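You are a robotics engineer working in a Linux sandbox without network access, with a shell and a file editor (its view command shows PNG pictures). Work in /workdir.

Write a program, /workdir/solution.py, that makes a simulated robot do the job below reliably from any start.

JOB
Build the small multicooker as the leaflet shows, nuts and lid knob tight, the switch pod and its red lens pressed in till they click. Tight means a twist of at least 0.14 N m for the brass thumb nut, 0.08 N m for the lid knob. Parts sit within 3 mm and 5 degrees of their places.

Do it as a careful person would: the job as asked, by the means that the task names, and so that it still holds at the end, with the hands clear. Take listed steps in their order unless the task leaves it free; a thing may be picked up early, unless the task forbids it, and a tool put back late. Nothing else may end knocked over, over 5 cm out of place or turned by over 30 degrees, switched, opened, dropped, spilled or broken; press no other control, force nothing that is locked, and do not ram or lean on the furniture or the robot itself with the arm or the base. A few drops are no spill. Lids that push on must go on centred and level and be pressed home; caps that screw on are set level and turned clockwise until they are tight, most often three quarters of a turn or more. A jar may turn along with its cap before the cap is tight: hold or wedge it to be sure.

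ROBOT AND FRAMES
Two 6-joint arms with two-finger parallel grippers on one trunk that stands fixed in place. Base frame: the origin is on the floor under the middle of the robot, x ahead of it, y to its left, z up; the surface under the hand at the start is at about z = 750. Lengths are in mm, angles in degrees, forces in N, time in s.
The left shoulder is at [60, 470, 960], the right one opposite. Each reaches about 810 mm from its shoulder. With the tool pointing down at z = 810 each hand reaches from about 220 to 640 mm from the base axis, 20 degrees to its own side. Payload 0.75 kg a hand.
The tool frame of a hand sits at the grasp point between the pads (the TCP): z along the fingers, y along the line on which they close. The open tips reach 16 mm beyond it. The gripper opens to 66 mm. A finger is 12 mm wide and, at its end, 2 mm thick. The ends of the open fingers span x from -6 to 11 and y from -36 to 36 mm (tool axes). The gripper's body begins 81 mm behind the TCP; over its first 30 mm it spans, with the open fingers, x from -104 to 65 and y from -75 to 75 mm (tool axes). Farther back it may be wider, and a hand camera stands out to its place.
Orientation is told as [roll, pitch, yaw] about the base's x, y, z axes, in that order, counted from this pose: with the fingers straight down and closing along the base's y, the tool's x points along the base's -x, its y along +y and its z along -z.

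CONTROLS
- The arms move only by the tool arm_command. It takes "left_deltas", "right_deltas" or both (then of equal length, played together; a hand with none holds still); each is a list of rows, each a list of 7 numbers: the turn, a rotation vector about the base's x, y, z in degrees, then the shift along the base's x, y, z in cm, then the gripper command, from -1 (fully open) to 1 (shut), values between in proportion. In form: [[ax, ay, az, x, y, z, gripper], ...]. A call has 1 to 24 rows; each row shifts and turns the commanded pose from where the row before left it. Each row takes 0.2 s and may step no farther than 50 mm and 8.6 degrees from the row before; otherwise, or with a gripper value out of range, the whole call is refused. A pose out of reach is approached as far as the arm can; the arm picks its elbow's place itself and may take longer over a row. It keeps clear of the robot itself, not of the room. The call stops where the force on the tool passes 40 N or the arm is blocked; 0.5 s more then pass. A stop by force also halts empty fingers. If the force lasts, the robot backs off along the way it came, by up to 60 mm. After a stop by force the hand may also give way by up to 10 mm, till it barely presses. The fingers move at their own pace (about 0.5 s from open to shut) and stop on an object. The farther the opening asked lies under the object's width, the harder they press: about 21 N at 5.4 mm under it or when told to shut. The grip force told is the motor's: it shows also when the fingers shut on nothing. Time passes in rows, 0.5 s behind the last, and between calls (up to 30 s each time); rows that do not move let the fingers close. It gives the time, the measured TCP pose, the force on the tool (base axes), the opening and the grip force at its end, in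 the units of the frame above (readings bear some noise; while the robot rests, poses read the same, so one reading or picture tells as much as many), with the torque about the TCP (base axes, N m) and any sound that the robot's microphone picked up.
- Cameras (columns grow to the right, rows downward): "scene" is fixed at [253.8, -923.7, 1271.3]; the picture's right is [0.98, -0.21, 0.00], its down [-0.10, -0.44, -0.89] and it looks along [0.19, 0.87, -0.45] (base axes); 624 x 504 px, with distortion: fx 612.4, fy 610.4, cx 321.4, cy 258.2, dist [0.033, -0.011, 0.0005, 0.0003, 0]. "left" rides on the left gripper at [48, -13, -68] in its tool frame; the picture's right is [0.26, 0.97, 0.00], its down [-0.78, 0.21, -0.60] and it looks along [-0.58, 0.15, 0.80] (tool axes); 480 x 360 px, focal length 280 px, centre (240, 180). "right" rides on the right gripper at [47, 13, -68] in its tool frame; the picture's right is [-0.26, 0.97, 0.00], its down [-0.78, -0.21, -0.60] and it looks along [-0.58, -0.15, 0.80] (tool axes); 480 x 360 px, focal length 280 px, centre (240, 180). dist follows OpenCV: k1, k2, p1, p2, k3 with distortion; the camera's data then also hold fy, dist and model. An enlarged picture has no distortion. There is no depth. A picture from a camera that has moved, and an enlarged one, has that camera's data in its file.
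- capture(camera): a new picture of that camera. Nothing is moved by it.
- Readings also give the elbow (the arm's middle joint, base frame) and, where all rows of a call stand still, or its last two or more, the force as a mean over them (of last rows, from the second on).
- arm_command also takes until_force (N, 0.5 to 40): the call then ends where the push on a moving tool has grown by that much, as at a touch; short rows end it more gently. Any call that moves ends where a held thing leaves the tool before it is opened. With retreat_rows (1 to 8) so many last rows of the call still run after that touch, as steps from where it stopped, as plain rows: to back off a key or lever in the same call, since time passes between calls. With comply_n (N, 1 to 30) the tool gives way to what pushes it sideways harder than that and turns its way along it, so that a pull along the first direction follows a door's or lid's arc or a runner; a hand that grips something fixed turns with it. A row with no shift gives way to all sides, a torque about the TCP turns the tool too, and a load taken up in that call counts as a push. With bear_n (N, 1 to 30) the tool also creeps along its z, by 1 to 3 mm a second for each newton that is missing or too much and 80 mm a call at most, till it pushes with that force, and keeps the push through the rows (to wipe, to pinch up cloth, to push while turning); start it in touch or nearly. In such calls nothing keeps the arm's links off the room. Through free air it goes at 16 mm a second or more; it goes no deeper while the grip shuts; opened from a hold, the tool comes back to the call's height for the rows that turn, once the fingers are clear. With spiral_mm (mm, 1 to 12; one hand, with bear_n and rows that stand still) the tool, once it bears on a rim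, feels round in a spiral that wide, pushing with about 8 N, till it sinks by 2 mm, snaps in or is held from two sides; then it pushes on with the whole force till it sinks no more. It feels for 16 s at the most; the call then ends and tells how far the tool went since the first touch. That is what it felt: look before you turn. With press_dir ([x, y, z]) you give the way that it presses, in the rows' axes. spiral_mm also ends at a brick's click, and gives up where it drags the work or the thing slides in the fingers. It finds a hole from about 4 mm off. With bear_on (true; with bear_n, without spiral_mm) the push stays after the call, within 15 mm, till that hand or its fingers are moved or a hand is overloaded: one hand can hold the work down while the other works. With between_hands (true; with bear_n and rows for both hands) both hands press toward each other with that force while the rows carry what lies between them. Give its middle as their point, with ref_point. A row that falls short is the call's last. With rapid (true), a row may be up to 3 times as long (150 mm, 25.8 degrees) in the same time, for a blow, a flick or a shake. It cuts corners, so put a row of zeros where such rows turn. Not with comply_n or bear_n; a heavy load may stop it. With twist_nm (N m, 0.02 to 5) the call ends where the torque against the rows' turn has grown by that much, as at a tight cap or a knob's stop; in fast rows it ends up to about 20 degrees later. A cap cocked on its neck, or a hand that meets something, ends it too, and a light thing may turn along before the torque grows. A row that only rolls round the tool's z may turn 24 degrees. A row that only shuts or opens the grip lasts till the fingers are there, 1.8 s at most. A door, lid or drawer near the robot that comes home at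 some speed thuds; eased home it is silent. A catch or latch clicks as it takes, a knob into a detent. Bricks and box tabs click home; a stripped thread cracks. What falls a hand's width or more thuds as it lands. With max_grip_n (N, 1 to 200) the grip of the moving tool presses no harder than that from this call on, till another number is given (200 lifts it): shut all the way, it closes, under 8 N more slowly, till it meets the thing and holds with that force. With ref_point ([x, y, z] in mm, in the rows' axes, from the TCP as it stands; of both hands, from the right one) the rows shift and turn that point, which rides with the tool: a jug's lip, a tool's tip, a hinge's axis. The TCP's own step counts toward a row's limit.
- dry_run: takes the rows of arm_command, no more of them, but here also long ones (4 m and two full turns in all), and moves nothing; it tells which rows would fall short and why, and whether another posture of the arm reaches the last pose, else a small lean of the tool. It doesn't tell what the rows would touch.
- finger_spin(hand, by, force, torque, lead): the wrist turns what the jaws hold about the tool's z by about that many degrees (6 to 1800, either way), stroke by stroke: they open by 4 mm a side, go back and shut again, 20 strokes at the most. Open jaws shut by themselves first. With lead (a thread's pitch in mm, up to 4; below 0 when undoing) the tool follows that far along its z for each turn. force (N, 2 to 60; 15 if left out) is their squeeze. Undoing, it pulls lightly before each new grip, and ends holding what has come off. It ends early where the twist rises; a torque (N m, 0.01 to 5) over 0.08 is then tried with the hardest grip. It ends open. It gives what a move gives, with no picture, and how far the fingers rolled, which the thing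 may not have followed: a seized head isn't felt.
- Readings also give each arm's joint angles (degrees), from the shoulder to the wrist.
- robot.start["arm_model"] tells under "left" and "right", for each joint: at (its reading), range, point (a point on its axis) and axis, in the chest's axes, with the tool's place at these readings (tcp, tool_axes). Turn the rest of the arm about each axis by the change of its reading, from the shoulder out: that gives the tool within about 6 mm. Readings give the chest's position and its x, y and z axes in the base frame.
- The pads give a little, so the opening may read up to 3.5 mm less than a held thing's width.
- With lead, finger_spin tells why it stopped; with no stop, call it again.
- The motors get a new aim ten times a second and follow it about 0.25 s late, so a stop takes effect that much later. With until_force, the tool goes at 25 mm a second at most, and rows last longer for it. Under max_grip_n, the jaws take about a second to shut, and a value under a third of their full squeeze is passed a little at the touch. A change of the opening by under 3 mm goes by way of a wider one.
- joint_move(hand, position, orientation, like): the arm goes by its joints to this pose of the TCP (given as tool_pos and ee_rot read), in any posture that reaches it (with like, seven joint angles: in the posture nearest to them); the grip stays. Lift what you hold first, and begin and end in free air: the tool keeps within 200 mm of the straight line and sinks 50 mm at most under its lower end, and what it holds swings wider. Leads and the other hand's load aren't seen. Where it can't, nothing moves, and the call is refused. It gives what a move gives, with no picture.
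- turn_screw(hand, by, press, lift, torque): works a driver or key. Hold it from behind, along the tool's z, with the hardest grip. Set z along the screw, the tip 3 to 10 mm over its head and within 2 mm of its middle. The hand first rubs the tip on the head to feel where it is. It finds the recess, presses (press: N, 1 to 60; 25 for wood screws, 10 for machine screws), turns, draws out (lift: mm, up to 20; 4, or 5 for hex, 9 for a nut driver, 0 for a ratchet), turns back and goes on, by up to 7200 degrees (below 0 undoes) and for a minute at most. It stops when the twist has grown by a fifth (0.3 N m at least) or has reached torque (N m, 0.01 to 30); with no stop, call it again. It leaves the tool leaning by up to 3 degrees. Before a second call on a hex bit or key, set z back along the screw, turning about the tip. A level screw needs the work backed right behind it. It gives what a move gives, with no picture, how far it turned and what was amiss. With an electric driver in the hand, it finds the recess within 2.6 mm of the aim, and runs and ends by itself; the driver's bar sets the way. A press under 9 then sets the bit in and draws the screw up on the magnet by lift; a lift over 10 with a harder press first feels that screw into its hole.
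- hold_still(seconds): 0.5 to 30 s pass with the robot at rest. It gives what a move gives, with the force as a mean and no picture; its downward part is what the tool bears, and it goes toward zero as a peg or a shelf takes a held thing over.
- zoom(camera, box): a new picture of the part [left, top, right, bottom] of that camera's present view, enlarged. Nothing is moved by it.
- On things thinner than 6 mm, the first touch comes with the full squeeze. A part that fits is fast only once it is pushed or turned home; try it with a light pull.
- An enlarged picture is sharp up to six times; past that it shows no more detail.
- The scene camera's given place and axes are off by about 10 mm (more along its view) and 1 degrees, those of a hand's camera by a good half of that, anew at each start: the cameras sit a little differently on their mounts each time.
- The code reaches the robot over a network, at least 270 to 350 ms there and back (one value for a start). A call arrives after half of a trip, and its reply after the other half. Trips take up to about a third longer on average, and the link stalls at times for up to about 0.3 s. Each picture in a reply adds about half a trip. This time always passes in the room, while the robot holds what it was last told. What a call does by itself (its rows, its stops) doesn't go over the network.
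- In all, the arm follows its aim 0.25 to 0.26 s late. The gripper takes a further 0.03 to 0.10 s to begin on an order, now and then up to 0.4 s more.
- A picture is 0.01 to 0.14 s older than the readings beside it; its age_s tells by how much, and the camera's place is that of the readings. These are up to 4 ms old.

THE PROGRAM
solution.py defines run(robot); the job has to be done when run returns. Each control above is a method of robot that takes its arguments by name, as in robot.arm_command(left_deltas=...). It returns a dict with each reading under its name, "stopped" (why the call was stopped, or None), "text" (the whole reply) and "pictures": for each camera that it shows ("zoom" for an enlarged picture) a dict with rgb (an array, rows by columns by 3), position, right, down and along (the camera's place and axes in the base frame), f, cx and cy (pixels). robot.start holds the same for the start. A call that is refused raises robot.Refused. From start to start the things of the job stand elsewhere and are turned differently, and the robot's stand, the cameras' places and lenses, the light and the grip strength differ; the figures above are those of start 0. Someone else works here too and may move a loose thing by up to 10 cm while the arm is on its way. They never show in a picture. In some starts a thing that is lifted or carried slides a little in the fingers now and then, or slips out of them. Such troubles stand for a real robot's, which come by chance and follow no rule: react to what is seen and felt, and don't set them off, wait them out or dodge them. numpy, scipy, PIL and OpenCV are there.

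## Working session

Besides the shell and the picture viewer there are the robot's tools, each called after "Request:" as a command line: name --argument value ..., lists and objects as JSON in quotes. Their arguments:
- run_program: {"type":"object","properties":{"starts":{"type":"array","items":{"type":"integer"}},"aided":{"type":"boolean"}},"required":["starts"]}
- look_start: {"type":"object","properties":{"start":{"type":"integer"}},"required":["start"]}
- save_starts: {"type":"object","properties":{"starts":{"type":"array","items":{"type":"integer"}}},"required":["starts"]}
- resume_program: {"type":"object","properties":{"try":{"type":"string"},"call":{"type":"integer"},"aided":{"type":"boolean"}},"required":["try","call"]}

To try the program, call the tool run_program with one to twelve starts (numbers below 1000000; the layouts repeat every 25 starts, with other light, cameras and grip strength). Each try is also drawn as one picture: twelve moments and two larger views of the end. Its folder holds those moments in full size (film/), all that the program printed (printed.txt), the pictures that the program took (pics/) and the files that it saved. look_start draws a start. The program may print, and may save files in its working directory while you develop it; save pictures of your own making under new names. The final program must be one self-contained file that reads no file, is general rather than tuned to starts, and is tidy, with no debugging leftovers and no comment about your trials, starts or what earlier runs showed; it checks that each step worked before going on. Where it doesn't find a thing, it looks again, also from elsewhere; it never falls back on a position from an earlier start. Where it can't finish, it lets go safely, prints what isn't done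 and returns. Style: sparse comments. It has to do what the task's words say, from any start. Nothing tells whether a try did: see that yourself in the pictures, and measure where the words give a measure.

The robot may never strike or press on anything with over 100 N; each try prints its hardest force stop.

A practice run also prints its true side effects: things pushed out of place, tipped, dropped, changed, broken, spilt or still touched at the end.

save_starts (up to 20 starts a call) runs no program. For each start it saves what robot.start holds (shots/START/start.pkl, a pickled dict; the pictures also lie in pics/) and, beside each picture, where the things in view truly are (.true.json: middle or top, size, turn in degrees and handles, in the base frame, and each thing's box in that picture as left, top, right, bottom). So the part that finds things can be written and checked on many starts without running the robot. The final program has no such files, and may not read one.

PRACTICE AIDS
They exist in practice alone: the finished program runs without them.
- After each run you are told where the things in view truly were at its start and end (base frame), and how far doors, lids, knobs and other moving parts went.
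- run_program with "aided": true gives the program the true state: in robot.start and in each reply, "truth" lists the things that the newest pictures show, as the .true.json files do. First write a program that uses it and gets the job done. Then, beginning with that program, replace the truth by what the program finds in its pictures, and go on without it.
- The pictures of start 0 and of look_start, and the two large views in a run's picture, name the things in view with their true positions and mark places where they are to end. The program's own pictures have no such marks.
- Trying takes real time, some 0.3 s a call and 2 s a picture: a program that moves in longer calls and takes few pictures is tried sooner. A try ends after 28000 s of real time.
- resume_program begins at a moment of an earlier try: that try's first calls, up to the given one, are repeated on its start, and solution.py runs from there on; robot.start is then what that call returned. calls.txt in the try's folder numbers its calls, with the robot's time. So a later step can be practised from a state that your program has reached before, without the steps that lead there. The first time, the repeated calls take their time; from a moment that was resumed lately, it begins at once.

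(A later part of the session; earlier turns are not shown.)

```bash
cd /workdir && sed -n 262,400p src/h_plan.py; sed -n 1,62p src/g_world.py; cat tools/dbg.py tools/dev.py tools/show.py
```

```text
        standing = [] if self.kind.name == "paddle" else self.kind.rests[:1]
        lying, upended = ([R for R in self.kind.rests if abs(R[2, 2] - z) < 0.1] for z in (0, -1))
        stages = []
        for rests, limit in ((standing, bound), (lying, bound + 20), (upended, 1e6)):
            if least > limit and rests:
                stages += self.stages(rests)
                found = self.detour(stages, first, last, least)
                if found:
                    least, best = found[0], move(*found[1:], False)
        if least == np.inf:
            raise Impasse("no hand can take the %s to its place" % self.kind.name)
        return best

    def detour(self, stages, first, last, limit):
        """The cheapest way over the stages, if under the limit: its cost, then hand, grip, pose and turns of its first move."""
        if not stages:
            return None
        poses, price, down, turn, up = (np.array(column) for column in zip(*stages))
        checked = np.zeros(len(poses), bool)
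        for _ in range(120):
            ahead, chain = last, []
            for _ in range(3):
                onward = (up + ahead).reshape(len(up), -1)
                landing = down + (onward.min(1) + price + self.DETOUR)[:, None, None]
                chain.append((landing.argmin(0), landing.min(0) < last, onward.argmin(1)))
                ahead = np.minimum(last, landing.min(0))
            total = first + landing.min(0)
            if not total.min() < limit:
                return None
            h, g = held = np.unravel_index(total.argmin(), total.shape)
            used = []
            for stage, staged, onward in chain[::-1]:
                if used and not staged[held]:
                    break
                used.append(stage[held])
                held = np.unravel_index(onward[used[-1]], total.shape)
            if checked[used].all():
                return total.min(), h, g, shifted(poses[used[0]], self.kind.drop * EZ), turn[used[0]]
            for k in set(used) - set(np.nonzero(checked)[0]):
                down[k], turn[k], up[k] = (a[0] for a in self.stopovers(poses[k]))
                checked[k] = True
                price += ~checked * np.maximum(1 - norm(poses[:, :3, 3] - poses[k, :3, 3]) / 150, 0)
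        return None


def swept_gap(points, start, sites):
    """How far each point stays from the base as it slides from the pose `start` to each of the sites."""
    gaps = []
    for centre, radius in (([0, 0, 0], 87), ([-108, 0, 0], 38)):
        a, run = apply(start, centre)[:2], (apply(sites, [centre])[:, :, :2] - apply(start, centre)[:2])
        share = np.clip(np.sum((points[:, :2] - a) * run, -1) / (np.sum(run * run, -1) + 1e-9), 0, 1)
        gaps.append(norm(points[:, :2] - a - share[..., None] * run) - radius)
    return np.minimum(*gaps)


def in_the_way(thing, start, sites):
    """For each site, whether the thing would hinder the base on its way there."""
    points = apply(thing.T, thing.kind.hull[::len(thing.kind.hull) // 40 + 1])
    return (norm(sites[:, :3, 3] - start[:3, 3]) > 5) & (swept_gap(points, start, sites).min(1) < 8)


def choose_site(world, hands, fixed):
    """A pose for the base in which one arm reaches the posts and the lid's knob with its tool upright."""
    start = world.all("base")[0].T
    steps = np.array(list(itertools.product(range(-90, 61, 10), range(-345, 346, 15), range(-24, 25, 12))), float)
    sites = pose(start[:3, 3] + steps * [1, 1, 0], rot(2, steps[:, 2]) @ start[:3, :3])
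    tools = pose(apply(sites, [(*post, 66) for post in POSTS] + [(0, 0, 180)]), tool_axes(0))
    elbows = [hand.readings_for(tools)[..., 2].min(1) for hand in hands]
    cost = np.min([np.where(e > 34, (np.maximum(60 - e, 0) / 9) ** 2, np.inf) for e in elbows], 0)
    cost += norm(steps[:, :2]) / 100 + (steps[:, 2] / 24) ** 2 + 2 * steps.any(1)
    cost[(world.inset(sites[:, :3, 3]) < 95) | (world.inset(apply(sites, [(-108, 0, 0)])[:, 0]) < 5)] = np.inf
    sites, cost = sites[cost < np.inf], cost[cost < np.inf]
    fixtures = FIXTURES.points[::20] + world.origin
    cost[swept_gap(fixtures, start, sites).min(1) < 8] += 100
    for thing in world.things:
        name, apart = thing.kind.name, norm((sites[:, :3, 3] - thing.middle)[:, :2])
        if name == "paddle":
            cost += (np.maximum(200 - apart, 0) / 25) ** 2
        elif name != "base":
            shut_in = (apart < 100 + 0.8 * thing.shape.radius) & (name not in ("spring", "spacer", "plate", "nut", "thermostat"))
            blocks = in_the_way(thing, start, sites)
            cost += (blocks | shut_in) * (1.5 + (thing.shape.radius / 35) ** 2 + 10 * (name == "shell")) + 100 * blocks * (thing in fixed)
    return sites[cost.argmin()]


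# ---------------------------------------------------------------- what is where

class Thing:
    """A part and its pose, which is None while it is lost; `last` then tells where it was."""

    def __init__(self, kind, T=None):
        self.kind, self.shape, self.T = kind, kind.shape, T
        self.built, self.loose, self.clicked, self.last = False, False, False, None

    @property
    def middle(self):
        return apply(self.T, self.kind.middle)

    def lose(self, where):
        self.T, self.last = None, np.r_[where[:2], MAT_Z]


class World:
    """The mat, the fixtures and the parts; `shunned` holds the hands and tool poses with which something has failed."""

    def __init__(self, origin):
        self.origin = origin
        self.things = [Thing(kind) for kind in KINDS.values() for _ in range(COUNTS[kind.name])]
        self.obstacles = [(MAT, pose(origin))]
        self.leaflet, self.shunned = None, []

    def all(self, name):
        return [thing for thing in self.things if thing.kind.name == name]

    def solids(self, skip=()):
        return [(FIXTURES, pose(self.origin))] + [(t.shape, t.T) for t in self.things if t.T is not None and t not in skip]

    def inset(self, points):
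        """How far inside the mat's edge the points lie."""
        p = np.asarray(points)[..., :2] - self.origin[:2]
        return np.minimum(p - MAT_LOW, MAT_HIGH - p).min(-1)

    def floor(self, points):
        return np.where(self.inset(points) > 0, MAT_Z, TABLE_Z)

    def decks(self, point):
        """The heights of those built parts under the point on which a small part can lie."""
        decks = [("base", (0, 0, 20.0), 77), ("plate", (0, 0, 14.0), 50)] + [("plate", (*post, 11.0), 14) for post in POSTS]
        return [t.T[2, 3] + at[2] for name, at, radius in decks for t in self.all(name)
                if t.built and norm((point - apply(t.T, at))[:2]) < radius]

    def spots(self, pitch):
        """Points all over that part of the table on which things may lie."""
        xs, ys = np.meshgrid(np.arange(-212, 250, pitch), np.arange(-580, 581, pitch), indexing="ij")
        points = np.stack([xs, ys, 0 * xs], -1) + self.origin
        points[..., 2] = self.floor(points)
        return points

    def bare(self, points):
        """Whether nothing stands on or over these points."""
        return ~np.any([shape.blocks(apply(inv(T), points), 5000 * T[2, :3]) for shape, T in self.solids()], 0)

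    def open_space(self, skip, kept):
        """A function that tells how far points on the table lie from anything there and from the outlines `kept`."""
        spots = self.spots(3.0)
import pickle as _pk, time as _tm, base64 as _b64, traceback as _tb
class Quit(BaseException): pass
def quit_(): raise Quit()
LOG=[]; NOW=[0]; CALL=[0]; STOP=99; CAP=5200; RESUME=None
np.set_printoptions(suppress=True,precision=1,linewidth=200)
_out=open('trace.txt','w')
def say(*a): print('%4d'%CALL[0],*a,file=_out,flush=True)
_print=print
def print(*a,**k):
    _print(*a,**k)
    if 'file' not in k: say('##',*a)
TRUTH={}
class Counting:
    def __init__(s,r): s._r=r; s.start=r.start; s.Refused=r.Refused
    def __getattr__(s,n):
        def f(**k):
            _tm.time()-T0<CAP or quit_(); CALL[0]+=1; r=getattr(s._r,n)(**k); s.last=r; NOW[0]=r.get('time_s',NOW[0])
            for t in r.get('truth') or []: TRUTH.setdefault(t['name'],{}).setdefault(CALL[0],[]).append(t)
            if r.get('stopped'): say('STOPPED',n,r['stopped'])
            snd=[l for l in r['text'].split('\n') if any(w in l.lower() for w in ('sound','heard','click','thud','crack'))]
            if snd: say('SOUND',repr(r.get('heard')))
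            return r
        return f
def state(job):
    W=job.world
    return dict(call=CALL[0],x=job.rig.cal.x,P=job.rig.cal.P,hands=[((h.aim,h.lessons),h.drift,h.width,job.white[h],W.things.index(h.held) if h.held else None,h.hold,(h.grip.T,h.grip.width) if h.grip else None) for h in job.hands],origin=W.origin,things=[(t.T,t.built) for t in W.things],leaflet=W.leaflet.corners if W.leaflet else None,site=job.site,kept=job.kept,done=job.done,lens={n:{k:(v if k!='rgb' else v.shape) for k,v in p.items()} for n,p in job.rig.robot.start['pictures'].items()},model=job.rig.robot.start['arm_model'])
def restore(job,S):
    job.rig.cal.x,job.rig.cal.P=S['x'],S['P']; W=job.world=World(S['origin']); W.leaflet=Block(PALE,S['leaflet']) if S['leaflet'] is not None else None
    for t,(T,b) in zip(W.things,S['things']): t.T,t.built,t.loose,t.clicked=T,b,b and t.kind.name in ('pot','lid','knob'),b and t.kind.name in ('pod','lens')
    for h,(aim,drift,width,white,held,hold,grip) in zip(job.hands,S['hands']):
        (h.aim,h.lessons),h.drift,h.width,job.white[h],h.hold=aim,drift,width,white,hold; h.taken=hold; h.held=None if held is None else W.things[held]; h.grip=Grip(*grip) if grip else None
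    job.site,job.kept,job.done=S['site'],S['kept'],S['done']; CALL[0]=S['call']
def hook(cls,name,after=None,before=None):
    f=getattr(cls,name)
    def g(self,*a,**k):
        c=before(self,*a,**k) if before else None
        r=f(self,*a,**k)
        if after: after(self,r,c,*a,**k)
        return r
    setattr(cls,name,g)
def save(job,tag):
    _pk.dump(state(job),open('state_%d.pkl'%CALL[0],'wb')); say('=====',tag,'t=%.0f cpu=%.0f wall=%.0f'%(NOW[0],_tm.process_time(),_tm.time()-T0))
def _view(self,v,c,hand,picture,camera):
    v.call=CALL[0]; W=self.world
    LOG.append(dict(call=picture.get('call',CALL[0]),hand=hand.name,camera=camera,f=v.f,middle=v.middle,white=v.white,opening=hand.opening,tool=camera@inv(self.rig.cal.mount(hand.name)),held=W.things.index(hand.held) if hand.held else None,hold=hand.hold,q=hand.q,things=[t.T for t in W.things] if W else None))
hook(Worker,'view_of',_view)
hook(Rig,'shoot',lambda s,r,c,*a,**k:r.update(call=CALL[0]))
hook(Worker,'travel',lambda s,r,c,h,G,*a:say('travel',h.name,G[:3,3].round(),'err',gap(G,h.tool)))
hook(Worker,'settle',lambda s,r,c,h,*a,**k:say('  settle',r,CALL[0]-c),lambda *a,**k:CALL[0])
hook(Worker,'confirm',lambda s,r,c,t,h:say('confirm',t.kind.name,r,gap(c,t.T),'tilt %.0f'%tilt_of(t.T),'drift',gap(inv(h.drift)@h.tool,h.tool)),lambda s,t,h:t.T)
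hook(Worker,'size_up',lambda s,r,c,h,*a:say('  size_up %.2f'%r.share,'len %d'%r.length,gap(inv(h.grip.T),h.hold),'open %.1f'%h.opening))
hook(Worker,'pick',lambda s,r,c,t,m:say('picked',r,'open %.1f of %.1f'%(m.hand.opening,m.grip.width)),lambda s,t,m:say('PICK',t.kind.name,m.hand.name,t.middle.round(),'tilt %.0f'%(180-tilt_of(t.T@m.grip.T)),'->','seat' if m.final else m.goal[:3,3].round(),'tilt %.0f'%(180-tilt_of(m.goal@m.grip.T))))
hook(Worker,'find',lambda s,r,c,ts,*a:say('found',[(t.kind.name,*t.middle.round().astype(int).tolist(),round(tilt_of(t.T))) for t in ts]))
hook(Job,'build',lambda s,r,c,st:say('built',st.name,truth_of(s,st)),lambda s,st:(save(s,st.name),s.done<STOP or quit_()))
hook(Job,'place_base',lambda s,r,c:say('site',s.site[:3,3],heading(s.site[:3,0]).round(1),'origin',s.world.origin),lambda s:save(s,'base'))
_demand=demand
import sys as _sys
hook(Job,'inspect',lambda s,r,c,st,t,h:say('inspect',r,'%.2f'%HUNTS[-1].share,gap(t.kind.matched(s.seat(st),HUNTS[-1].T),HUNTS[-1].T),gap(HUNTS[-1].T,t.kind.matched(t.T,HUNTS[-1].T))))
HUNTS=[]
hook(Job,'find_cooker',lambda s,r,c,*a:say('  cooker %.2f/%.2f'%(SNAPS[-4].share,max(SNAPS[-2].share,SNAPS[-1].share)),'len %d'%SNAPS[-1].length,gap(c,s.base.T)[2:]),lambda s,*a:s.world.all('base')[0].T)
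STRICT=99; SETBACKS=[0]
def _strict(s):
    SETBACKS[0]+=1
    if SETBACKS[0]>STRICT: raise Quit()
def _strict2(s):
    e=_sys.exc_info()[1]
    if isinstance(e,Quit): raise e
    if not isinstance(e,Setback): say(_tb.format_exc()[-1200:])
    _strict(s)
hook(Job,'regain',None,_strict2)
hook(Job,'line_up',lambda s,r,c,st,h,*a:say('lined up',gap(r,h.tool@h.hold)))
hook(Job,'wiggle',lambda s,r,c,h,seat,z,rad:say('  wiggle',rad,z,gap(seat,h.tool@h.hold)))
_refine=refine; LAST=[None]
def refine(*a,**k):
    LAST[0]=_refine(*a,**k); return LAST[0]
hook(Job,'find_parent',lambda s,r,c,st,*a:say('  parent %.2f'%SNAPS[-1].share,'len %d'%SNAPS[-1].length,gap(c,r)),lambda s,st,*a:s.world.all(st.parent)[0].T@st.seat)
def _line(s,r,c,h,G,*a,**k):
    if k.get('touching'): say('  touch',gap(G,h.tool),'F',s.robot.last.get(h.name+'_contact_force'))
hook(Rig,'line',_line)
JL=[]
def _fb(s,ways,**k): return {h:(h.q,h.aim)+h.rows_for(w) for h,w in ways.items()}
def _fa(s,r,c,ways,**k):
    for h,w in ways.items(): JL.append(dict(call=CALL[0],hand=h.name,q0=c[h][0],aim0=c[h][1],rows=c[h][2],aim=c[h][3],at=c[h][4],way=w,q=h.q,learnt=h.aim,k=k,stopped=r,held=h.held is not None,t=NOW[0]))
hook(Rig,'follow',_fa,_fb)
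_detect=detect
def detect(w,t,*a,**k):
    r=_detect(w,t,*a,**k)
    if r[0]<.45: say('  detect',t.kind.name,'%.2f'%r[0],None if r[1] is None else r[1][:3,3].round())
    return r
_search=search
def search(w,kind,views,spot,others,before=None):
    r=_search(w,kind,views,spot,others,before)
    if before is not None and r[1]: say('  search %.2f share %.2f'%(r[0],r[1].share))
    return r
def run(robot):
    global T0; T0=_tm.time()
    robot=Counting(robot)
    if RESUME:
        S=_pk.loads(_b64.b64decode(RESUME)); robot.start=dict(robot.start,arm_model=S['model'],pictures={n:dict(p,rgb=np.zeros(p['rgb'],np.uint8)) for n,p in S['lens'].items()})
    job=Job(robot)
    if RESUME: restore(job,S)
    try: main(job)
    except Setback as e: print('Not done:',e)
    except Quit: pass
    except Exception: print(_tb.format_exc()[-900:])
    finally:
        _pk.dump(LOG,open('log.pkl','wb')); _pk.dump(JL,open('joints.pkl','wb'))
        if job.world: save(job,'end')
        _print('done',job.done,'calls',CALL[0],'t=%.0f cpu=%.0f wall=%.0f'%(NOW[0],_tm.process_time(),_tm.time()-T0))
def main(job):
    try: job.work()
    except Exception as e: print('Not done:',e); job.regain()
    job.insist(job.withdraw); end_report(job)
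hook(Rig,'roll',lambda s,r,c,h,to,pace,**k:(pace<23 or k) and say('  roll %.0f->%.0f tw %.2f'%(c,h.spin,h.twist),'open',h.opening,'F',s.robot.last.get(h.name+'_contact_force')),lambda s,h,*a,**k:h.spin)
hook(Job,'regrip',lambda s,r,c,w,spin,off:say('regrip %.2f'%SNAPS[-1].share,'h %.1f'%(w.left/360),'z %.1f'%(SNAPS[-1].T[2,3]-c[2,3]),'moved',gap(c,s.seat(w.step))[3:5],'in hand',w.hand.hold[:3,3],w.hand.opening,'t %.0f'%NOW[0]),lambda s,w,*a:s.seat(w.step))
_snap=snap; SNAPS=[]
def snap(*a,**k):
    SNAPS.append(_snap(*a,**k)); return SNAPS[-1]
hook(Job,'off_axis',lambda s,r,c,t:say('  off axis',t.kind.name,r[:2]))
_hunt=hunt
def hunt(*a,**k):
    SNAPS.append(_hunt(*a,**k)); HUNTS.append(SNAPS[-1]); return SNAPS[-1]

NAMES=dict(spring='spring',spacer='spacer',plate='heating plate',nut='thumb nut',thermostat='thermostat',shell='shell',pod='switch pod',lens='lens',pot='black pot',lid='steel lid',knob='knob',cup='drip cup',holder='paddle holder',paddle='rice paddle',base='base')
def truth_off(job,name,T):
    recs=[(c,v) for n,d in TRUTH.items() if NAMES[name] in n for c,v in d.items()]
    if not recs: return None
    c,v=max(recs,key=lambda r:r[0]); P=KINDS[name].shape.points; want=apply(T,(P.min(0)+P.max(0))/2)
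    t=min(v,key=lambda t:norm(np.array(t['centre'])-want)); n=KINDS[name].turns
    yaw=0 if n==24 else ((t['yaw']+90-heading(T[:3,0]))+180/n)%(360/n)-180/n
    return (np.array(t['centre'])-want)@T[:3,:3],t['tilt'],yaw,CALL[0]-c
def truth_of(job,st):
    r=truth_off(job,st.name,job.base.T@seat_in_base(st.parent)@st.seat)
    return '' if r is None else 'TRUE %s tilt %s yaw %.0f age %d'%r
def end_report(job):
    if not TRUTH: return
    for c in ('left','right','scene'): job.rig.robot.capture(camera=c)
    out=[]; ref=truth_off(job,'shell',job.base.T@seat_in_base('shell')); ref=ref[0] if job.done>9 else 0
    for st in [None]+STEPS[:job.done]:
        r=truth_off(job,st.name,job.base.T@seat_in_base(st.parent)@st.seat) if st else truth_off(job,'base',job.base.T)
        if not r or r[3]>400 or (st and st.name in('plate','spacer','nut') and abs(r[0][2])<2): continue
        r=(r[0]-ref,)+r[1:]
        say('END',st.name if st else 'base',r)
        if r and (norm(r[0])>2.4 or 3<r[1]<177 or abs(r[2])>3): out.append('%s %s t%s y%.0f a%d'%(st.name if st else 'base',*r))
    _print('OFF',out)
hook(Worker,'press',lambda s,r,c,t:say('PRESSED',t.kind.name,r))
hook(Job,'gauge',lambda s,r,c,*a:say('  gauge',r))
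import sys,pickle,json,glob,os
sys.path.insert(0,'/workdir/tools')
for _f in sorted(glob.glob('/workdir/src/*.py')): exec(compile(open(_f).read(),_f,'exec'))
np.set_printoptions(suppress=True,precision=2,linewidth=200)
from mont import mont
from tr import truth
CH={'left':Chain(-1,[60,470,960]),'right':Chain(1,[60,-470,960])}
def picq(h,p): return CH[h].inverse(pose(p['position'],Rotation.from_matrix(np.array([p['right'],p['down'],p['along']]).T).as_matrix())@inv(MOUNTS[h]))
exec(open('/workdir/tools/draw.py').read())
exec(open('/workdir/tools/tune.py').read())
exec(open('/workdir/tools/plot.py').read())
exec(open('/workdir/tools/sv.py').read())
exec(open('/workdir/tools/lg.py').read())
# show.py RUN call call ... : pictures with the model as believed at the next picture (suffix r = raw)
exec(open('/workdir/tools/dev.py').read())
L,S=load_run(sys.argv[1]); ks=sorted(L); ims=[]
for a in sys.argv[2:]:
    k=max(j for j in ks if j<=int(a.rstrip("rb"))); e=L[k]; nx=[L[j] for j in ks if j>k and L[j]['things'] and norm(gap(L[j]['camera'],e['camera']))>1e-3]
    it=[] if a.endswith('r') else items_of(e,None if a.endswith('b') else nx[0] if nx else dict(things=[t for t,_ in S['things']],held=None))
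    ims.append(label(overlay(view_of(e),it,k=1),a))
tile(ims,min(3,len(ims)))
```

```bash
cd /workdir && awk '$1>=135 && $1<=172' runs/050_start111/trace.txt | grep -v detect | cut -c1-200; python tools/show.py 050_start111 141 142 143 153 154 155
```

```text
 135   cooker 0.80/0.81 len 4938 [ 0.  -0.1  0.   0. ]
 135   parent 0.80 len 4964 [ 0.3 -0.  -0.  -0.  -0.1 -0.2]
 135 inspect True 0.82 [ 0.1 -0.1  0.   0.1  0.1  0. ] [-0.1  0.1 -0.   0.   0.  -0. ]
 135 built spacer 
 135 ===== spacer t=244 cpu=39 wall=535
 135 PICK spacer left [294. 319. 772.] tilt 9 -> [243. -21. 762.] tilt 7
 137 travel left [297. 326. 846.] err [-0.1  0.6 -0.1  0.7  1.3  1.8]
 139   search 0.45 share 0.50
 139 confirm spacer False [-1.9 -8.9  2.   4.8  4.4  0.9] tilt 21 drift [-0.2  0.1  0.1  0.1 -0.5  0.5]
 139 picked False open 25.0 of 16.0
 139 PICK spacer left [297. 323. 773.] tilt 6 -> [243. -21. 762.] tilt 15
 140 travel left [297. 327. 847.] err [-0.2 -0.5 -0.1  0.2 -0.5  1.9]
 142   search 0.48 share 0.53
 142 confirm spacer True [ 1.9 -5.4  2.   0.8  0.1  0.2] tilt 24 drift [-0.1  0.   0.   0.2 -0.3  0.3]
 144   settle [ 1.3 -0.5  1.5] 2
 147   settle [ 1.3 -0.4  1.4] 3
 148 ## Setback: the fingers missed the spacer
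 150   touch [-0.5 -0.2 -0.4  0.6 -3.   1.7] F [0.2, -0.6, -3.4]
 150 ===== spacer t=274 cpu=41 wall=579
 150 PICK spacer left [298. 323. 773.] tilt 9 -> [243. -21. 762.] tilt 22
 151 travel left [302. 332. 847.] err [ 0.2  0.3 -0.1 -0.8 -1.3 -1.9]
 153   search 0.50 share 0.54
 153 confirm spacer False [8.5 2.2 2.6 0.1 0.8 0.9] tilt 18 drift [-0.1 -0.1 -0.   0.3 -0.7  0.1]
 153 picked False open 24.9 of 16.0
 153 PICK spacer left [298. 323. 774.] tilt 4 -> [243. -21. 762.] tilt 15
 154 travel left [297. 324. 849.] err [-0.4 -0.5 -0.2 -0.4 -0.3  1.4]
 156   search 0.47 share 0.49
 156 confirm spacer True [ 0.7 -2.9  0.4 -0.5 -1.4  0.9] tilt 21 drift [ 0.  -0.1 -0.   0.3 -0.1  0. ]
 157   settle [-0.4 -0.  -1.7] 1
 158   settle [-0.  -0.3 -0.8] 1
 159 ## Setback: the fingers missed the spacer
 161   touch [-0.4 -0.7 -0.1  2.8 -1.7  3.4] F [-0.3, 0.6, -2.5]
 161 ===== spacer t=292 cpu=43 wall=608
 161 PICK spacer left [297. 321. 775.] tilt 11 -> [243. -21. 762.] tilt 22
 162 travel left [299. 334. 848.] err [ 0.  -0.1 -0.6 -0.8 -0.6 -1. ]
 164   search 0.55 share 0.58
 164 confirm spacer False [ 5.9  5.5  1.9 -0.   1.4  0.6] tilt 16 drift [-0.   0.  -0.   0.1 -0.5 -0.1]
 164 picked False open 25.1 of 16.0
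 164 PICK spacer left [298. 322. 776.] tilt 3 -> [243. -21. 762.] tilt 15
 165 travel left [298. 326. 850.] err [ 0.  -0.2  0.   2.4 -1.1 -0. ]
 167   search 0.53 share 0.55
 167 confirm spacer True [ 6.6  0.   1.8 -0.7 -0.7  0.8] tilt 18 drift [0. 0. 0. 0. 0. 0.]
 168   settle [0.5 0.7 1.6] 1
 170   settle [ 0.4 -0.1  0.2] 2
 171 ## Setback: the fingers missed the spacer
```

View /workdir/tmp/m.png

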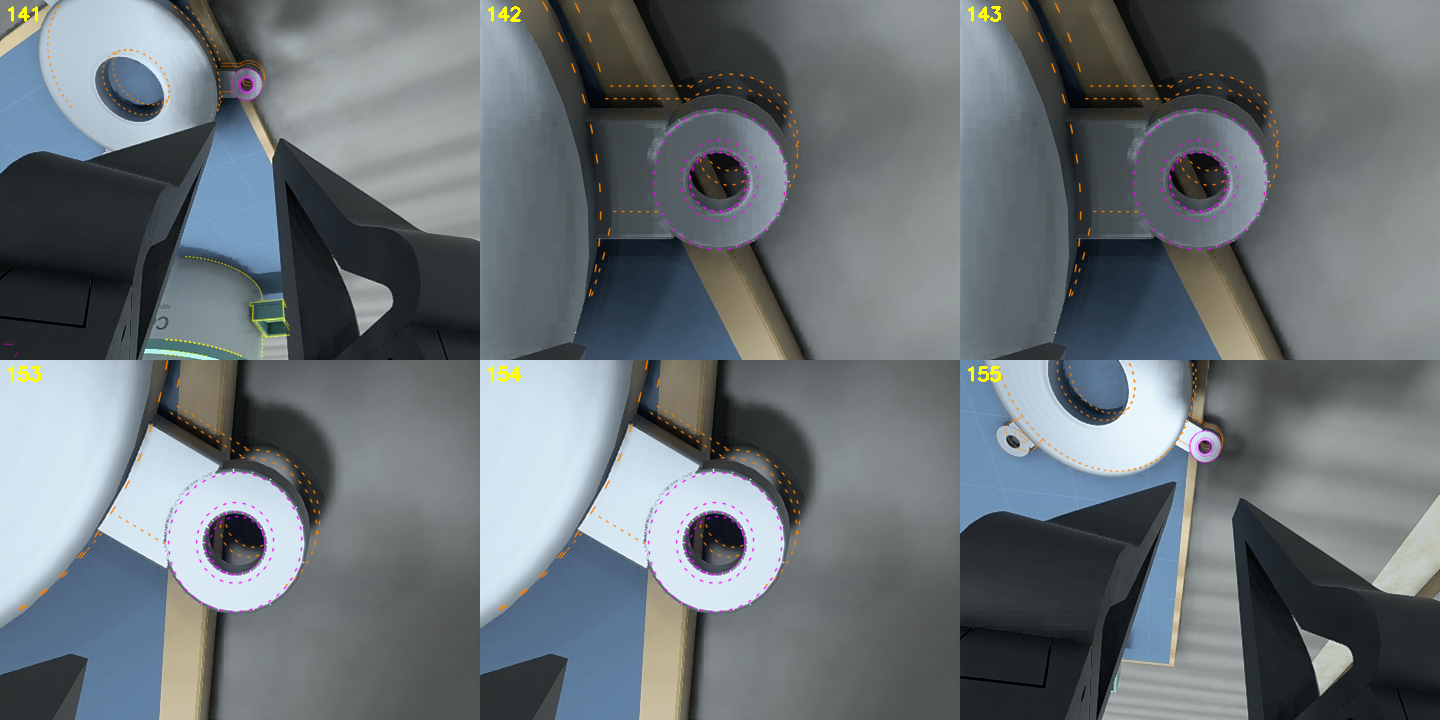

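```bash
cd /workdir && head -30 runs/050_start111/trace.txt | cut -c1-900; cat tools/lg.py; grep -n "PLATE" -A8 src/f_parts.py | head -60
```

```text
  24   detect lens 0.00 None
  24   detect spring 0.30 [439. 185. 773.]
  24   detect spacer 0.36 [ 468. -620.  758.]
  24   detect spacer 0.36 [ 455. -605.  758.]
  25 travel right [ 450. -596.  857.] err [ 0.3 -0.2  0.2  0.6 -0.5 -2.3]
  27   detect lens 0.00 None
  27   detect spring 0.00 None
  27   detect spacer 0.06 [ 479. -589.  758.]
  27   detect spacer 0.06 [ 479. -589.  758.]
  27   detect lens 0.00 None
  27   detect spring 0.30 [439. 185. 773.]
  27   detect spacer 0.27 [300. 324. 749.]
  27   detect spacer 0.27 [300. 324. 749.]
  28 travel right [ 453. -615.  853.] err [ 0.1 -0.   0.  -1.4 -0.4 -2.6]
  30   detect lens 0.08 [ 474. -630.  755.]
  30   detect spring 0.04 [ 464. -635.  762.]
  30   detect spacer 0.06 [ 470. -635.  758.]
  30   detect spacer 0.06 [ 470. -635.  758.]
  30   detect lens 0.00 None
  30   detect spring 0.30 [439. 185. 773.]
  30   detect spacer 0.27 [300. 324. 749.]
  30   detect spacer 0.27 [300. 324. 749.]
  31 travel right [ 436. -591.  853.] err [ 0.2 -0.4 -0.2 -0.   2.3  2.1]
  33   detect lens 0.04 [ 466. -583.  755.]
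  33   detect spring 0.06 [ 463. -639.  762.]
  33   detect spacer 0.18 [ 463. -597.  757.]
  33   detect spacer 0.18 [ 463. -597.  757.]
  33   detect lens 0.00 None
  33   detect spring 0.30 [439. 185. 773.]
  33   detect spacer 0.27 [300. 324. 749.]
NAMES=[k.name for k in KINDS.values() for _ in range(COUNTS[k.name])]
def load_run(d):
    d=glob.glob('/workdir/runs/'+d)[0]; L=pickle.load(open(d+'/log.pkl','rb')); out={}
    st=sorted(glob.glob(d+'/state_*.pkl'),key=lambda f:int(f.split('_')[-1][:-4])); S=pickle.load(open(st[-1],'rb')) if st else None
    fs=[f for f in sorted(glob.glob(d+'/pics/*.png'),key=lambda f:int(os.path.basename(f).split('_')[0])) if not os.path.basename(f).startswith('000')]
    cs=[int(l.split()[0]) for l in open(d+'/calls.txt') if l.split()[-1] in ('capture','zoom')]
    m=dict(zip(cs[::-1],fs[::-1]))
    for e in L:
        if e['call'] in m: e['file']=m[e['call']]; e['dir']=d; out[e['call']]=e
    return out,S
def pic_of(e): return dict(rgb=np.ascontiguousarray(cv2.imread(e['file'])[...,::-1]),f=e['f'],cx=e['middle'][0],cy=e['middle'][1])
def view_of(e):
    v=View(pic_of(e),e['camera'],e['white']); lim=(round((inv(e['tool'])@e['camera'])[0,3])-12,99,99)
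    if e['held'] is not None: v.hiders=[(finger(lim),e['tool']@np.diag([1,s,1,1])@pose(EY*(e['opening']+1)/2)) for s in (1,-1)]
    else:
        for c in finger_corners(e['opening'],2.): v.cover(apply(e['tool'],np.minimum(c,lim)))
    return v
def items_of(e,nxt=None):
    Ts=list((nxt or e)['things'] or [])
    if e['held'] is not None: Ts[e['held']]=e['tool']@(nxt if nxt and nxt['held']==e['held'] else e)['hold']
    return [(KINDS[n].shape,T) for n,T in zip(NAMES,Ts) if T is not None]
def tile(ims,cols,name='tmp/m.png'):
    ims=list(ims)+[ims[0]*0]*(-len(ims)%cols)
    cv2.imwrite('/workdir/'+name,np.vstack([np.hstack(ims[i:i+cols]) for i in range(0,len(ims),cols)])[...,::-1])
def label(im,t): cv2.putText(im,str(t),(5,20),0,.6,(255,255,0),2); return im
22:PLATE = Shape(
23-    Turned(STEEL, [(19.3, 0), (50.0, 0, 2), (50.0, 14.0, 1), (19.3, 14.0, 0.8)]),
24-    *[Turned(STEEL, [(3.8, 0), (9.2, 0), (9.2, 5.0), (3.8, 5.0)], at) for at in POSTS],
25-    *[box(STEEL, (46, 61), (-7.7, 7.7), (0, 4.9), turn) for turn in (0, 120, 240)])
26-NUT = Shape(Turned(BRASS, [(4.3, 0), (9.1, 0), (9.85, 2.5), (9.85, 15.5), (9.1, 18), (4.3, 18), (3.3, 17.4), (3.3, 0.6)]))
27-THERMOSTAT = Shape(Turned(BRASS, [(0, 12.0), (16.0, 12.0), (16.0, 23.0, 1), (0, 23.0)]),
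28-                   Turned(DARK, [(0, 0), (6.3, 0), (7.8, 1.5), (7.8, 12.0), (0, 12.0)]))
29-SHELL = Shape(
30-    Turned(PALE, [(81.4, 0), (85.0, 0), (85.0, 80.0), (81.4, 80.0)]),
--
210:    Kind("plate", PLATE, 3, sighted(rim_pinches(34.6, 9, 30.7, 3.5, around=120), [(*post, 5) for post in POSTS], 16)),
211-    Kind("paddle", PADDLE, 2, [grip for z, high in ((84, 0), (101, 1), (119, 2.5)) for yaws, width, skew in (
212-        ((0,), 8, 0), ((90,), 18, 0.5), ((79, 101), 19, 3), ((68, 112), 20, 6), ((58, 122), 20, 10))
213-        for grip in pinches([0, 0, z], width, yaws, beyond=6, cost=high + skew)]
214-        + [grip for z, high in ((84, 4), (105, 6), (119, 7)) for yaws, skew in (((90,), 0), ((79, 101), 3), ((68, 112), 6))
215-           for grip in pinches([0, 0, z], 18, yaws, beyond=skew / 3 - 0.8, cost=high + skew)], [LYING]),
216-    Kind("holder", HOLDER, 2, pinches([0, 0, 38.0], 16, beyond=4) + pinches([0, 0, 36.0], 56, (90,), beyond=4)
217-         + pinches([0, 0, 25.0], 56, (90,), cost=1), [LYING, ON_EDGE, UPENDED]),
218-    Kind("pod", POD, 1, pinches([0, 0, 30.0], 50, (0, 180), beyond=5) + pinches([0, 0, 34.0], 28, (90, 270), beyond=5, cost=0.5)
```

```bash
cd /workdir && grep -a found runs/050_start111/trace.txt | head -3 | cut -c1-700; awk '$1>=405 && $1<=482' runs/050_start101/trace.txt | grep -v detect | cut -c1-200; python tools/show.py 050_start101 425 431 434 435 440 450
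```

```text
  51 found [('base', 395, -121, 786, 0), ('shell', 519, 147, 806, 0), ('pot', 490, -326, 799, 0), ('lid', 305, -476, 782, 0), ('plate', 273, 263, 761, 1), ('paddle', 544, -122, 831, 1), ('holder', 411, -440, 785, 1), ('pod', 613, -350, 772, 0), ('cup', 473, -602, 763, 91), ('knob', 413, -531, 775, 0), ('thermostat', 632, -117, 762, 0), ('nut', 291, -7, 771, 0), ('nut', 489, -472, 771, 0), ('nut', 244, -266, 770, 0), ('lens', 238, -355, 772, 0), ('spring', 207, -91, 757, 1), ('spacer', 375, -265, 769, 0), ('spacer', 294, 319, 772, 14), ('spacer', 236, -45, 769, 0)]
 411   settle [ 2.   3.7 -0.3] 4
 412 regrip 0.61 h 0.8 z 1.8 moved [ -5.4 -11.1] in hand [ 2.4  1.6 26.6] 18.9 t 759
 413 STOPPED arm_command stopped in row 15 (right hand): the torque grew by the amount asked; the commanded pose is now the measured one
 413   roll -158->-0 tw -0.12 open 18.4 F [0.3, 0.5, -3.0]
 418   settle [-0.6  1.4  0.3] 2
 419 regrip 0.56 h 0.3 z -0.0 moved [-10.1   1.3] in hand [ 1.6  0.9 27.3] 18.1 t 770
 420   roll -1->5 tw 0.28 open 18.2 F [-2.8, -2.3, 0.4]
 421   roll 5->10 tw 0.25 open 18.6 F [-2.7, -3.0, 1.0]
 422   roll 10->16 tw 0.22 open 18.5 F [-2.3, -2.4, 0.1]
 423   roll 16->22 tw 0.13 open 18.5 F [1.7, 1.6, -0.1]
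 424   roll 22->28 tw 0.04 open 18.7 F [-0.8, -1.7, -0.9]
 425   roll 28->33 tw 0.09 open 18.1 F [-1.7, -1.2, 0.6]
 428   settle [ 0.5 -0.2  0.7] 0
 429 regrip 0.63 h 0.3 z -0.1 moved [-0.2 -0.4] in hand [ 3.4  0.  27.9] 18.4 t 783
 430   roll 33->39 tw 0.29 open 18.4 F [1.2, -0.5, -0.4]
 432   touch [-0.2 -0.2  0.1  1.2 -0.1  1.2] F [0.2, 0.5, -2.5]
 435 ## Setback: the cooker is not where it was
 435 ===== nut t=789 cpu=50 wall=1944
 436 travel right [ 355. -106.  961.] err [-0.1 -0.2 -0.2 -0.5  1.  -1.7]
 438 travel right [250. -24. 957.] err [ 0.1 -0.1  0.1 -1.9 -0.4 -3.1]
 439 found [('cooker', 426, 2, 790, 0)]
 440 travel right [434. -53. 862.] err [ 0.2 -0.3 -0.3  2.1  0.8  2.2]
 441   cooker 0.53/0.57 len 3356 [ 0.1 -0.6  0.5  0. ]
 446   settle [-0.2  1.   1.4] 2
 447 regrip 0.70 h 0.3 z -0.0 moved [1.5 0.3] in hand [ 0.7 -0.1 29.7] 18.7 t 814
 448 STOPPED arm_command stopped in row 3 (right hand): the torque grew by the amount asked; the commanded pose is now the measured one
 448   roll -159->-142 tw -0.17 open 17.9 F [0.5, 1.3, 0.2]
 454   settle [-0.  -0.2 -0.9] 3
 455 regrip 0.72 h 0.3 z 0.0 moved [-0.7 -0.2] in hand [ 2.9 -0.3 26.2] 18.4 t 823
 456   roll -143->-138 tw 0.28 open 18.4 F [2.0, 1.0, 1.7]
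 459   settle [ 0.2 -0.6 -0.8] 0
 460 regrip 0.69 h 0.3 z 0.0 moved [ 0.1 -0.1] in hand [ 3.  -0.5 26.4] 18.2 t 829
 461   roll -138->-134 tw 0.27 open 19.1 F [1.9, 0.7, 0.8]
 463   touch [-0.3  0.3 -0.   0.1 -0.1 -1.7] F [0.0, 0.2, -2.9]
 466   cooker 0.57/0.61 len 6044 [ 0.8 -0.1 -1.1  0. ]
 466   parent 0.72 len 3219 [ 0.2  0.  -0.9 -1.6  0.3  0.2]
 466 inspect True 0.67 [ 0.  -0.2  0.   0.2 -0.1 -0.1] [-0.   0.2 -0.   0.   0.   0.1]
 466 built nut 
 466 ===== nut t=835 cpu=55 wall=2041
 466 ## Setback: no hand can take the nut to its place
 466 ===== nut t=835 cpu=56 wall=2042
 467 travel right [ 514. -400.  961.] err [ 0.  -0.1  0.2 -3.6 -0.  -0.9]
 469 travel right [ 522. -366.  885.] err [ 0.1 -0.1  0.2 -5.   1.2 -0.1]
 471 found [('cup', 528, -340, 780, 90)]
 472 travel right [ 515. -456.  961.] err [ 0.3 -0.6 -0.2  2.9 -2.3  3.1]
 474 travel right [ 533. -426.  876.] err [ 0.1  0.1  0.2  2.3  1.4 -0.6]
 478 travel right [ 543. -377.  876.] err [ 0.1 -0.1  0.2  2.1  0.2  1.8]
 480 found [('nut', 547, -403, 771, 1)]
 480 ## Setback: no hand can take the nut to its place
 480 ===== nut t=859 cpu=58 wall=2082
 481 travel right [ 498. -287.  961.] err [ 0.1  0.1  0.5  1.4  1.2 -4.3]
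```

View /workdir/tmp/m.png

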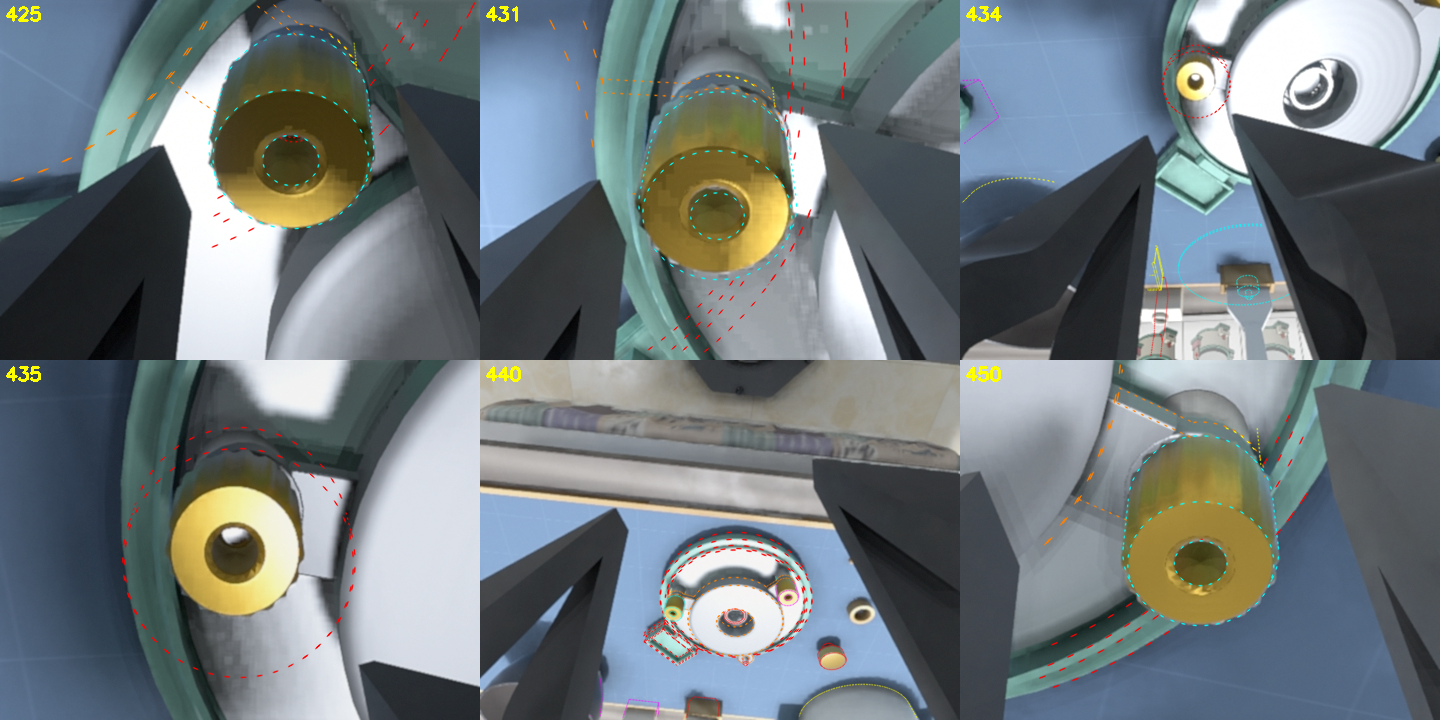

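```bash
cd /workdir && grep -a "site" runs/050_start*/trace.txt | cut -c1-120; awk '$1>=270 && $1<=413' runs/050_start101/trace.txt | grep -v detect | cut -c1-130 | grep -a -E "regrip|roll|settle|=====|STOP" | tail -62
```

```text
runs/050_start101/trace.txt:  47 site [ 429.2 -109.8  762. ] -22.6 origin [497.3 -20.3 762. ]
runs/050_start103/trace.txt:  53 site [392.1  86.5 762. ] -0.5 origin [447.7  29.3 762. ]
runs/050_start104/trace.txt:  55 site [ 344.9 -174.8  762. ] 0.2 origin [ 392.7 -171.6  762. ]
runs/050_start105/trace.txt: 120 site [439.4  96.1 762. ] 12.3 origin [493.1  76.7 762. ]
runs/050_start106/trace.txt:  52 site [352.7 -74.2 762. ] -0.6 origin [397.8 -70.4 762. ]
runs/050_start107/trace.txt: 170 site [ 397.  -100.4  762. ] 0.9 origin [442.1 -71.  762. ]
runs/050_start108/trace.txt:  61 site [ 467.3 -138.8  762. ] -22.7 origin [ 502.6 -110.2  762. ]
runs/050_start109/trace.txt:  72 site [ 486.6 -160.   762. ] -23.4 origin [546.6  31.9 762. ]
runs/050_start110/trace.txt:  54 site [458.3 139.  762. ] 23.1 origin [497.6  78.7 762. ]
runs/050_start111/trace.txt:  62 site [ 345.1 -151.1  762. ] -0.1 origin [ 395.4 -121.3  762. ]
runs/050_start120/trace.txt:  35 site [ 398.5 -120.   762. ] -0.6 origin [ 446.2 -115.8  762. ]
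runs/050_start24/trace.txt:  36 site [397.4 -99.  762. ] -0.3 origin [443.  -70.7 762. ]
 272   settle [ 1.3  0.6 -0.9] 3
 273 regrip 0.69 h 6.0 z 5.8 moved [0.8 0.5] in hand [ 3.2 -0.2 21.1] 19.1 t 503
 274   roll -160->159 tw 0.09 open 19.1 F [0.6, -0.4, 0.4]
 277   settle [-0.6 -1.6 -0.9] 0
 278 regrip 0.65 h 5.1 z 5.1 moved [-1.2 -1.4] in hand [ 0.8 -0.8 21.2] 18.9 t 516
 279   roll -160->159 tw 0.09 open 18.3 F [-2.9, -2.1, -0.3]
 285   settle [ 0.6 -0.6 -0.4] 3
 286 regrip 0.62 h 4.3 z 4.0 moved [-0.1 -2.3] in hand [ 2.8 -1.1 22.6] 18.2 t 530
 287   roll -158->159 tw 0.04 open 18.2 F [-0.4, 0.1, 2.1]
 291   settle [0.1 0.1 0.1] 1
 292 regrip 0.63 h 3.4 z 3.3 moved [-0.  -4.6] in hand [ 1.4 -0.1 24.5] 18.7 t 545
 293   roll -160->159 tw 0.08 open 18.3 F [-2.9, -4.1, 0.4]
 299   settle [ 1.3 -1.3 -0.9] 3
 300 regrip 0.61 h 2.5 z 2.4 moved [-0.4 -0.2] in hand [ 3.3 -0.8 24.8] 18.7 t 559
 301   roll -159->159 tw 0.06 open 18.0 F [-2.1, -3.3, -0.6]
 304   settle [ 0.4 -1.2 -0.5] 0
 305 regrip 0.66 h 1.6 z 1.5 moved [-0.5 -2.7] in hand [ 1.4 -0.9 25.6] 18.3 t 572
 306   roll -160->159 tw 0.04 open 18.3 F [-5.3, -4.2, -0.1]
 309   settle [ 0.3 -1.5 -0.6] 0
 310 regrip 0.63 h 0.7 z 0.5 moved [ 0.3 -2.7] in hand [ 2.8 -0.9 26.8] 18.7 t 582
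 311 STOPPED arm_command stopped in row 15 (right hand): the torque grew by the amount asked; the commanded pose is now the measur
 311   roll -160->-1 tw -0.16 open 18.2 F [0.4, -0.1, 0.8]
 314   settle [-0.3 -0.3 -0.5] 0
 315 regrip 0.56 h 0.3 z 0.1 moved [-1.5 -4.3] in hand [ 2.2 -0.1 26.7] 18.0 t 590
 316   roll -2->2 tw 0.28 open 18.2 F [-1.4, -1.1, -0.3]
 319   settle [-0.6 -0.3 -0.5] 0
 320 regrip 0.57 h 0.3 z 0.2 moved [0.  0.1] in hand [ 2.4  0.1 26.8] 18.4 t 596
 321   roll 2->6 tw 0.28 open 18.5 F [3.2, 1.0, 0.2]
 326 ===== nut t=602 cpu=46 wall=1350
 331   settle [ 1.5 -0.2  0.6] 2
 336   settle [ 0.5 -0.6 -0.2] 5
 349   settle [-0.6 -0.2  2.7] 1
 352   settle [ 0.9 -0.1 -1.1] 3
 367   roll 80->159 tw 0.07 open 18.2 F [-2.5, -2.5, 11.0]
 371   settle [-0.   1.2  0. ] 1
 372 regrip 0.57 h 6.1 z 5.8 moved [0.8 0.8] in hand [ 1.3  0.3 21.3] 18.4 t 674
 373   roll -160->159 tw 0.08 open 18.3 F [-5.8, -7.4, 0.8]
 376   settle [ 0.1 -0.3  0.9] 0
 377 regrip 0.57 h 5.2 z 5.3 moved [-0.8  0.4] in hand [ 1.1  0.2 23.4] 18.7 t 687
 378   roll -160->159 tw 0.06 open 18.2 F [-2.4, -1.7, 0.8]
 381   settle [-0.4 -0.5  0.6] 0
 382 regrip 0.61 h 4.3 z 4.3 moved [-0.5  0.2] in hand [ 0.4 -0.1 24. ] 18.6 t 700
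 383   roll -159->159 tw 0.07 open 18.2 F [1.8, 1.9, 1.0]
 389   settle [-0.4 -0.5 -0.3] 3
 390 regrip 0.62 h 3.4 z 3.4 moved [-0.5 -0.8] in hand [ 1.3  0.4 23.9] 18.6 t 714
 391   roll -159->159 tw 0.10 open 18.6 F [-5.3, -4.8, 0.0]
 395   settle [ 0.3 -0.2  0.3] 1
 396 regrip 0.64 h 2.5 z 2.6 moved [-1.6 -0.1] in hand [ 2.2  0.  25.1] 18.7 t 728
 397   roll -160->160 tw 0.08 open 18.6 F [-3.4, -3.3, -0.2]
 402   settle [-0.2  0.5  1.2] 2
 403 regrip 0.64 h 1.6 z 1.5 moved [-0.9  0.4] in hand [ 1.8 -0.1 27.1] 18.9 t 741
 404   roll -159->160 tw 0.06 open 18.9 F [0.4, -0.3, 0.8]
 411   settle [ 2.   3.7 -0.3] 4
 412 regrip 0.61 h 0.8 z 1.8 moved [ -5.4 -11.1] in hand [ 2.4  1.6 26.6] 18.9 t 759
 413 STOPPED arm_command stopped in row 15 (right hand): the torque grew by the amount asked; the commanded pose is now the measur
 413   roll -158->-0 tw -0.12 open 18.4 F [0.3, 0.5, -3.0]
```

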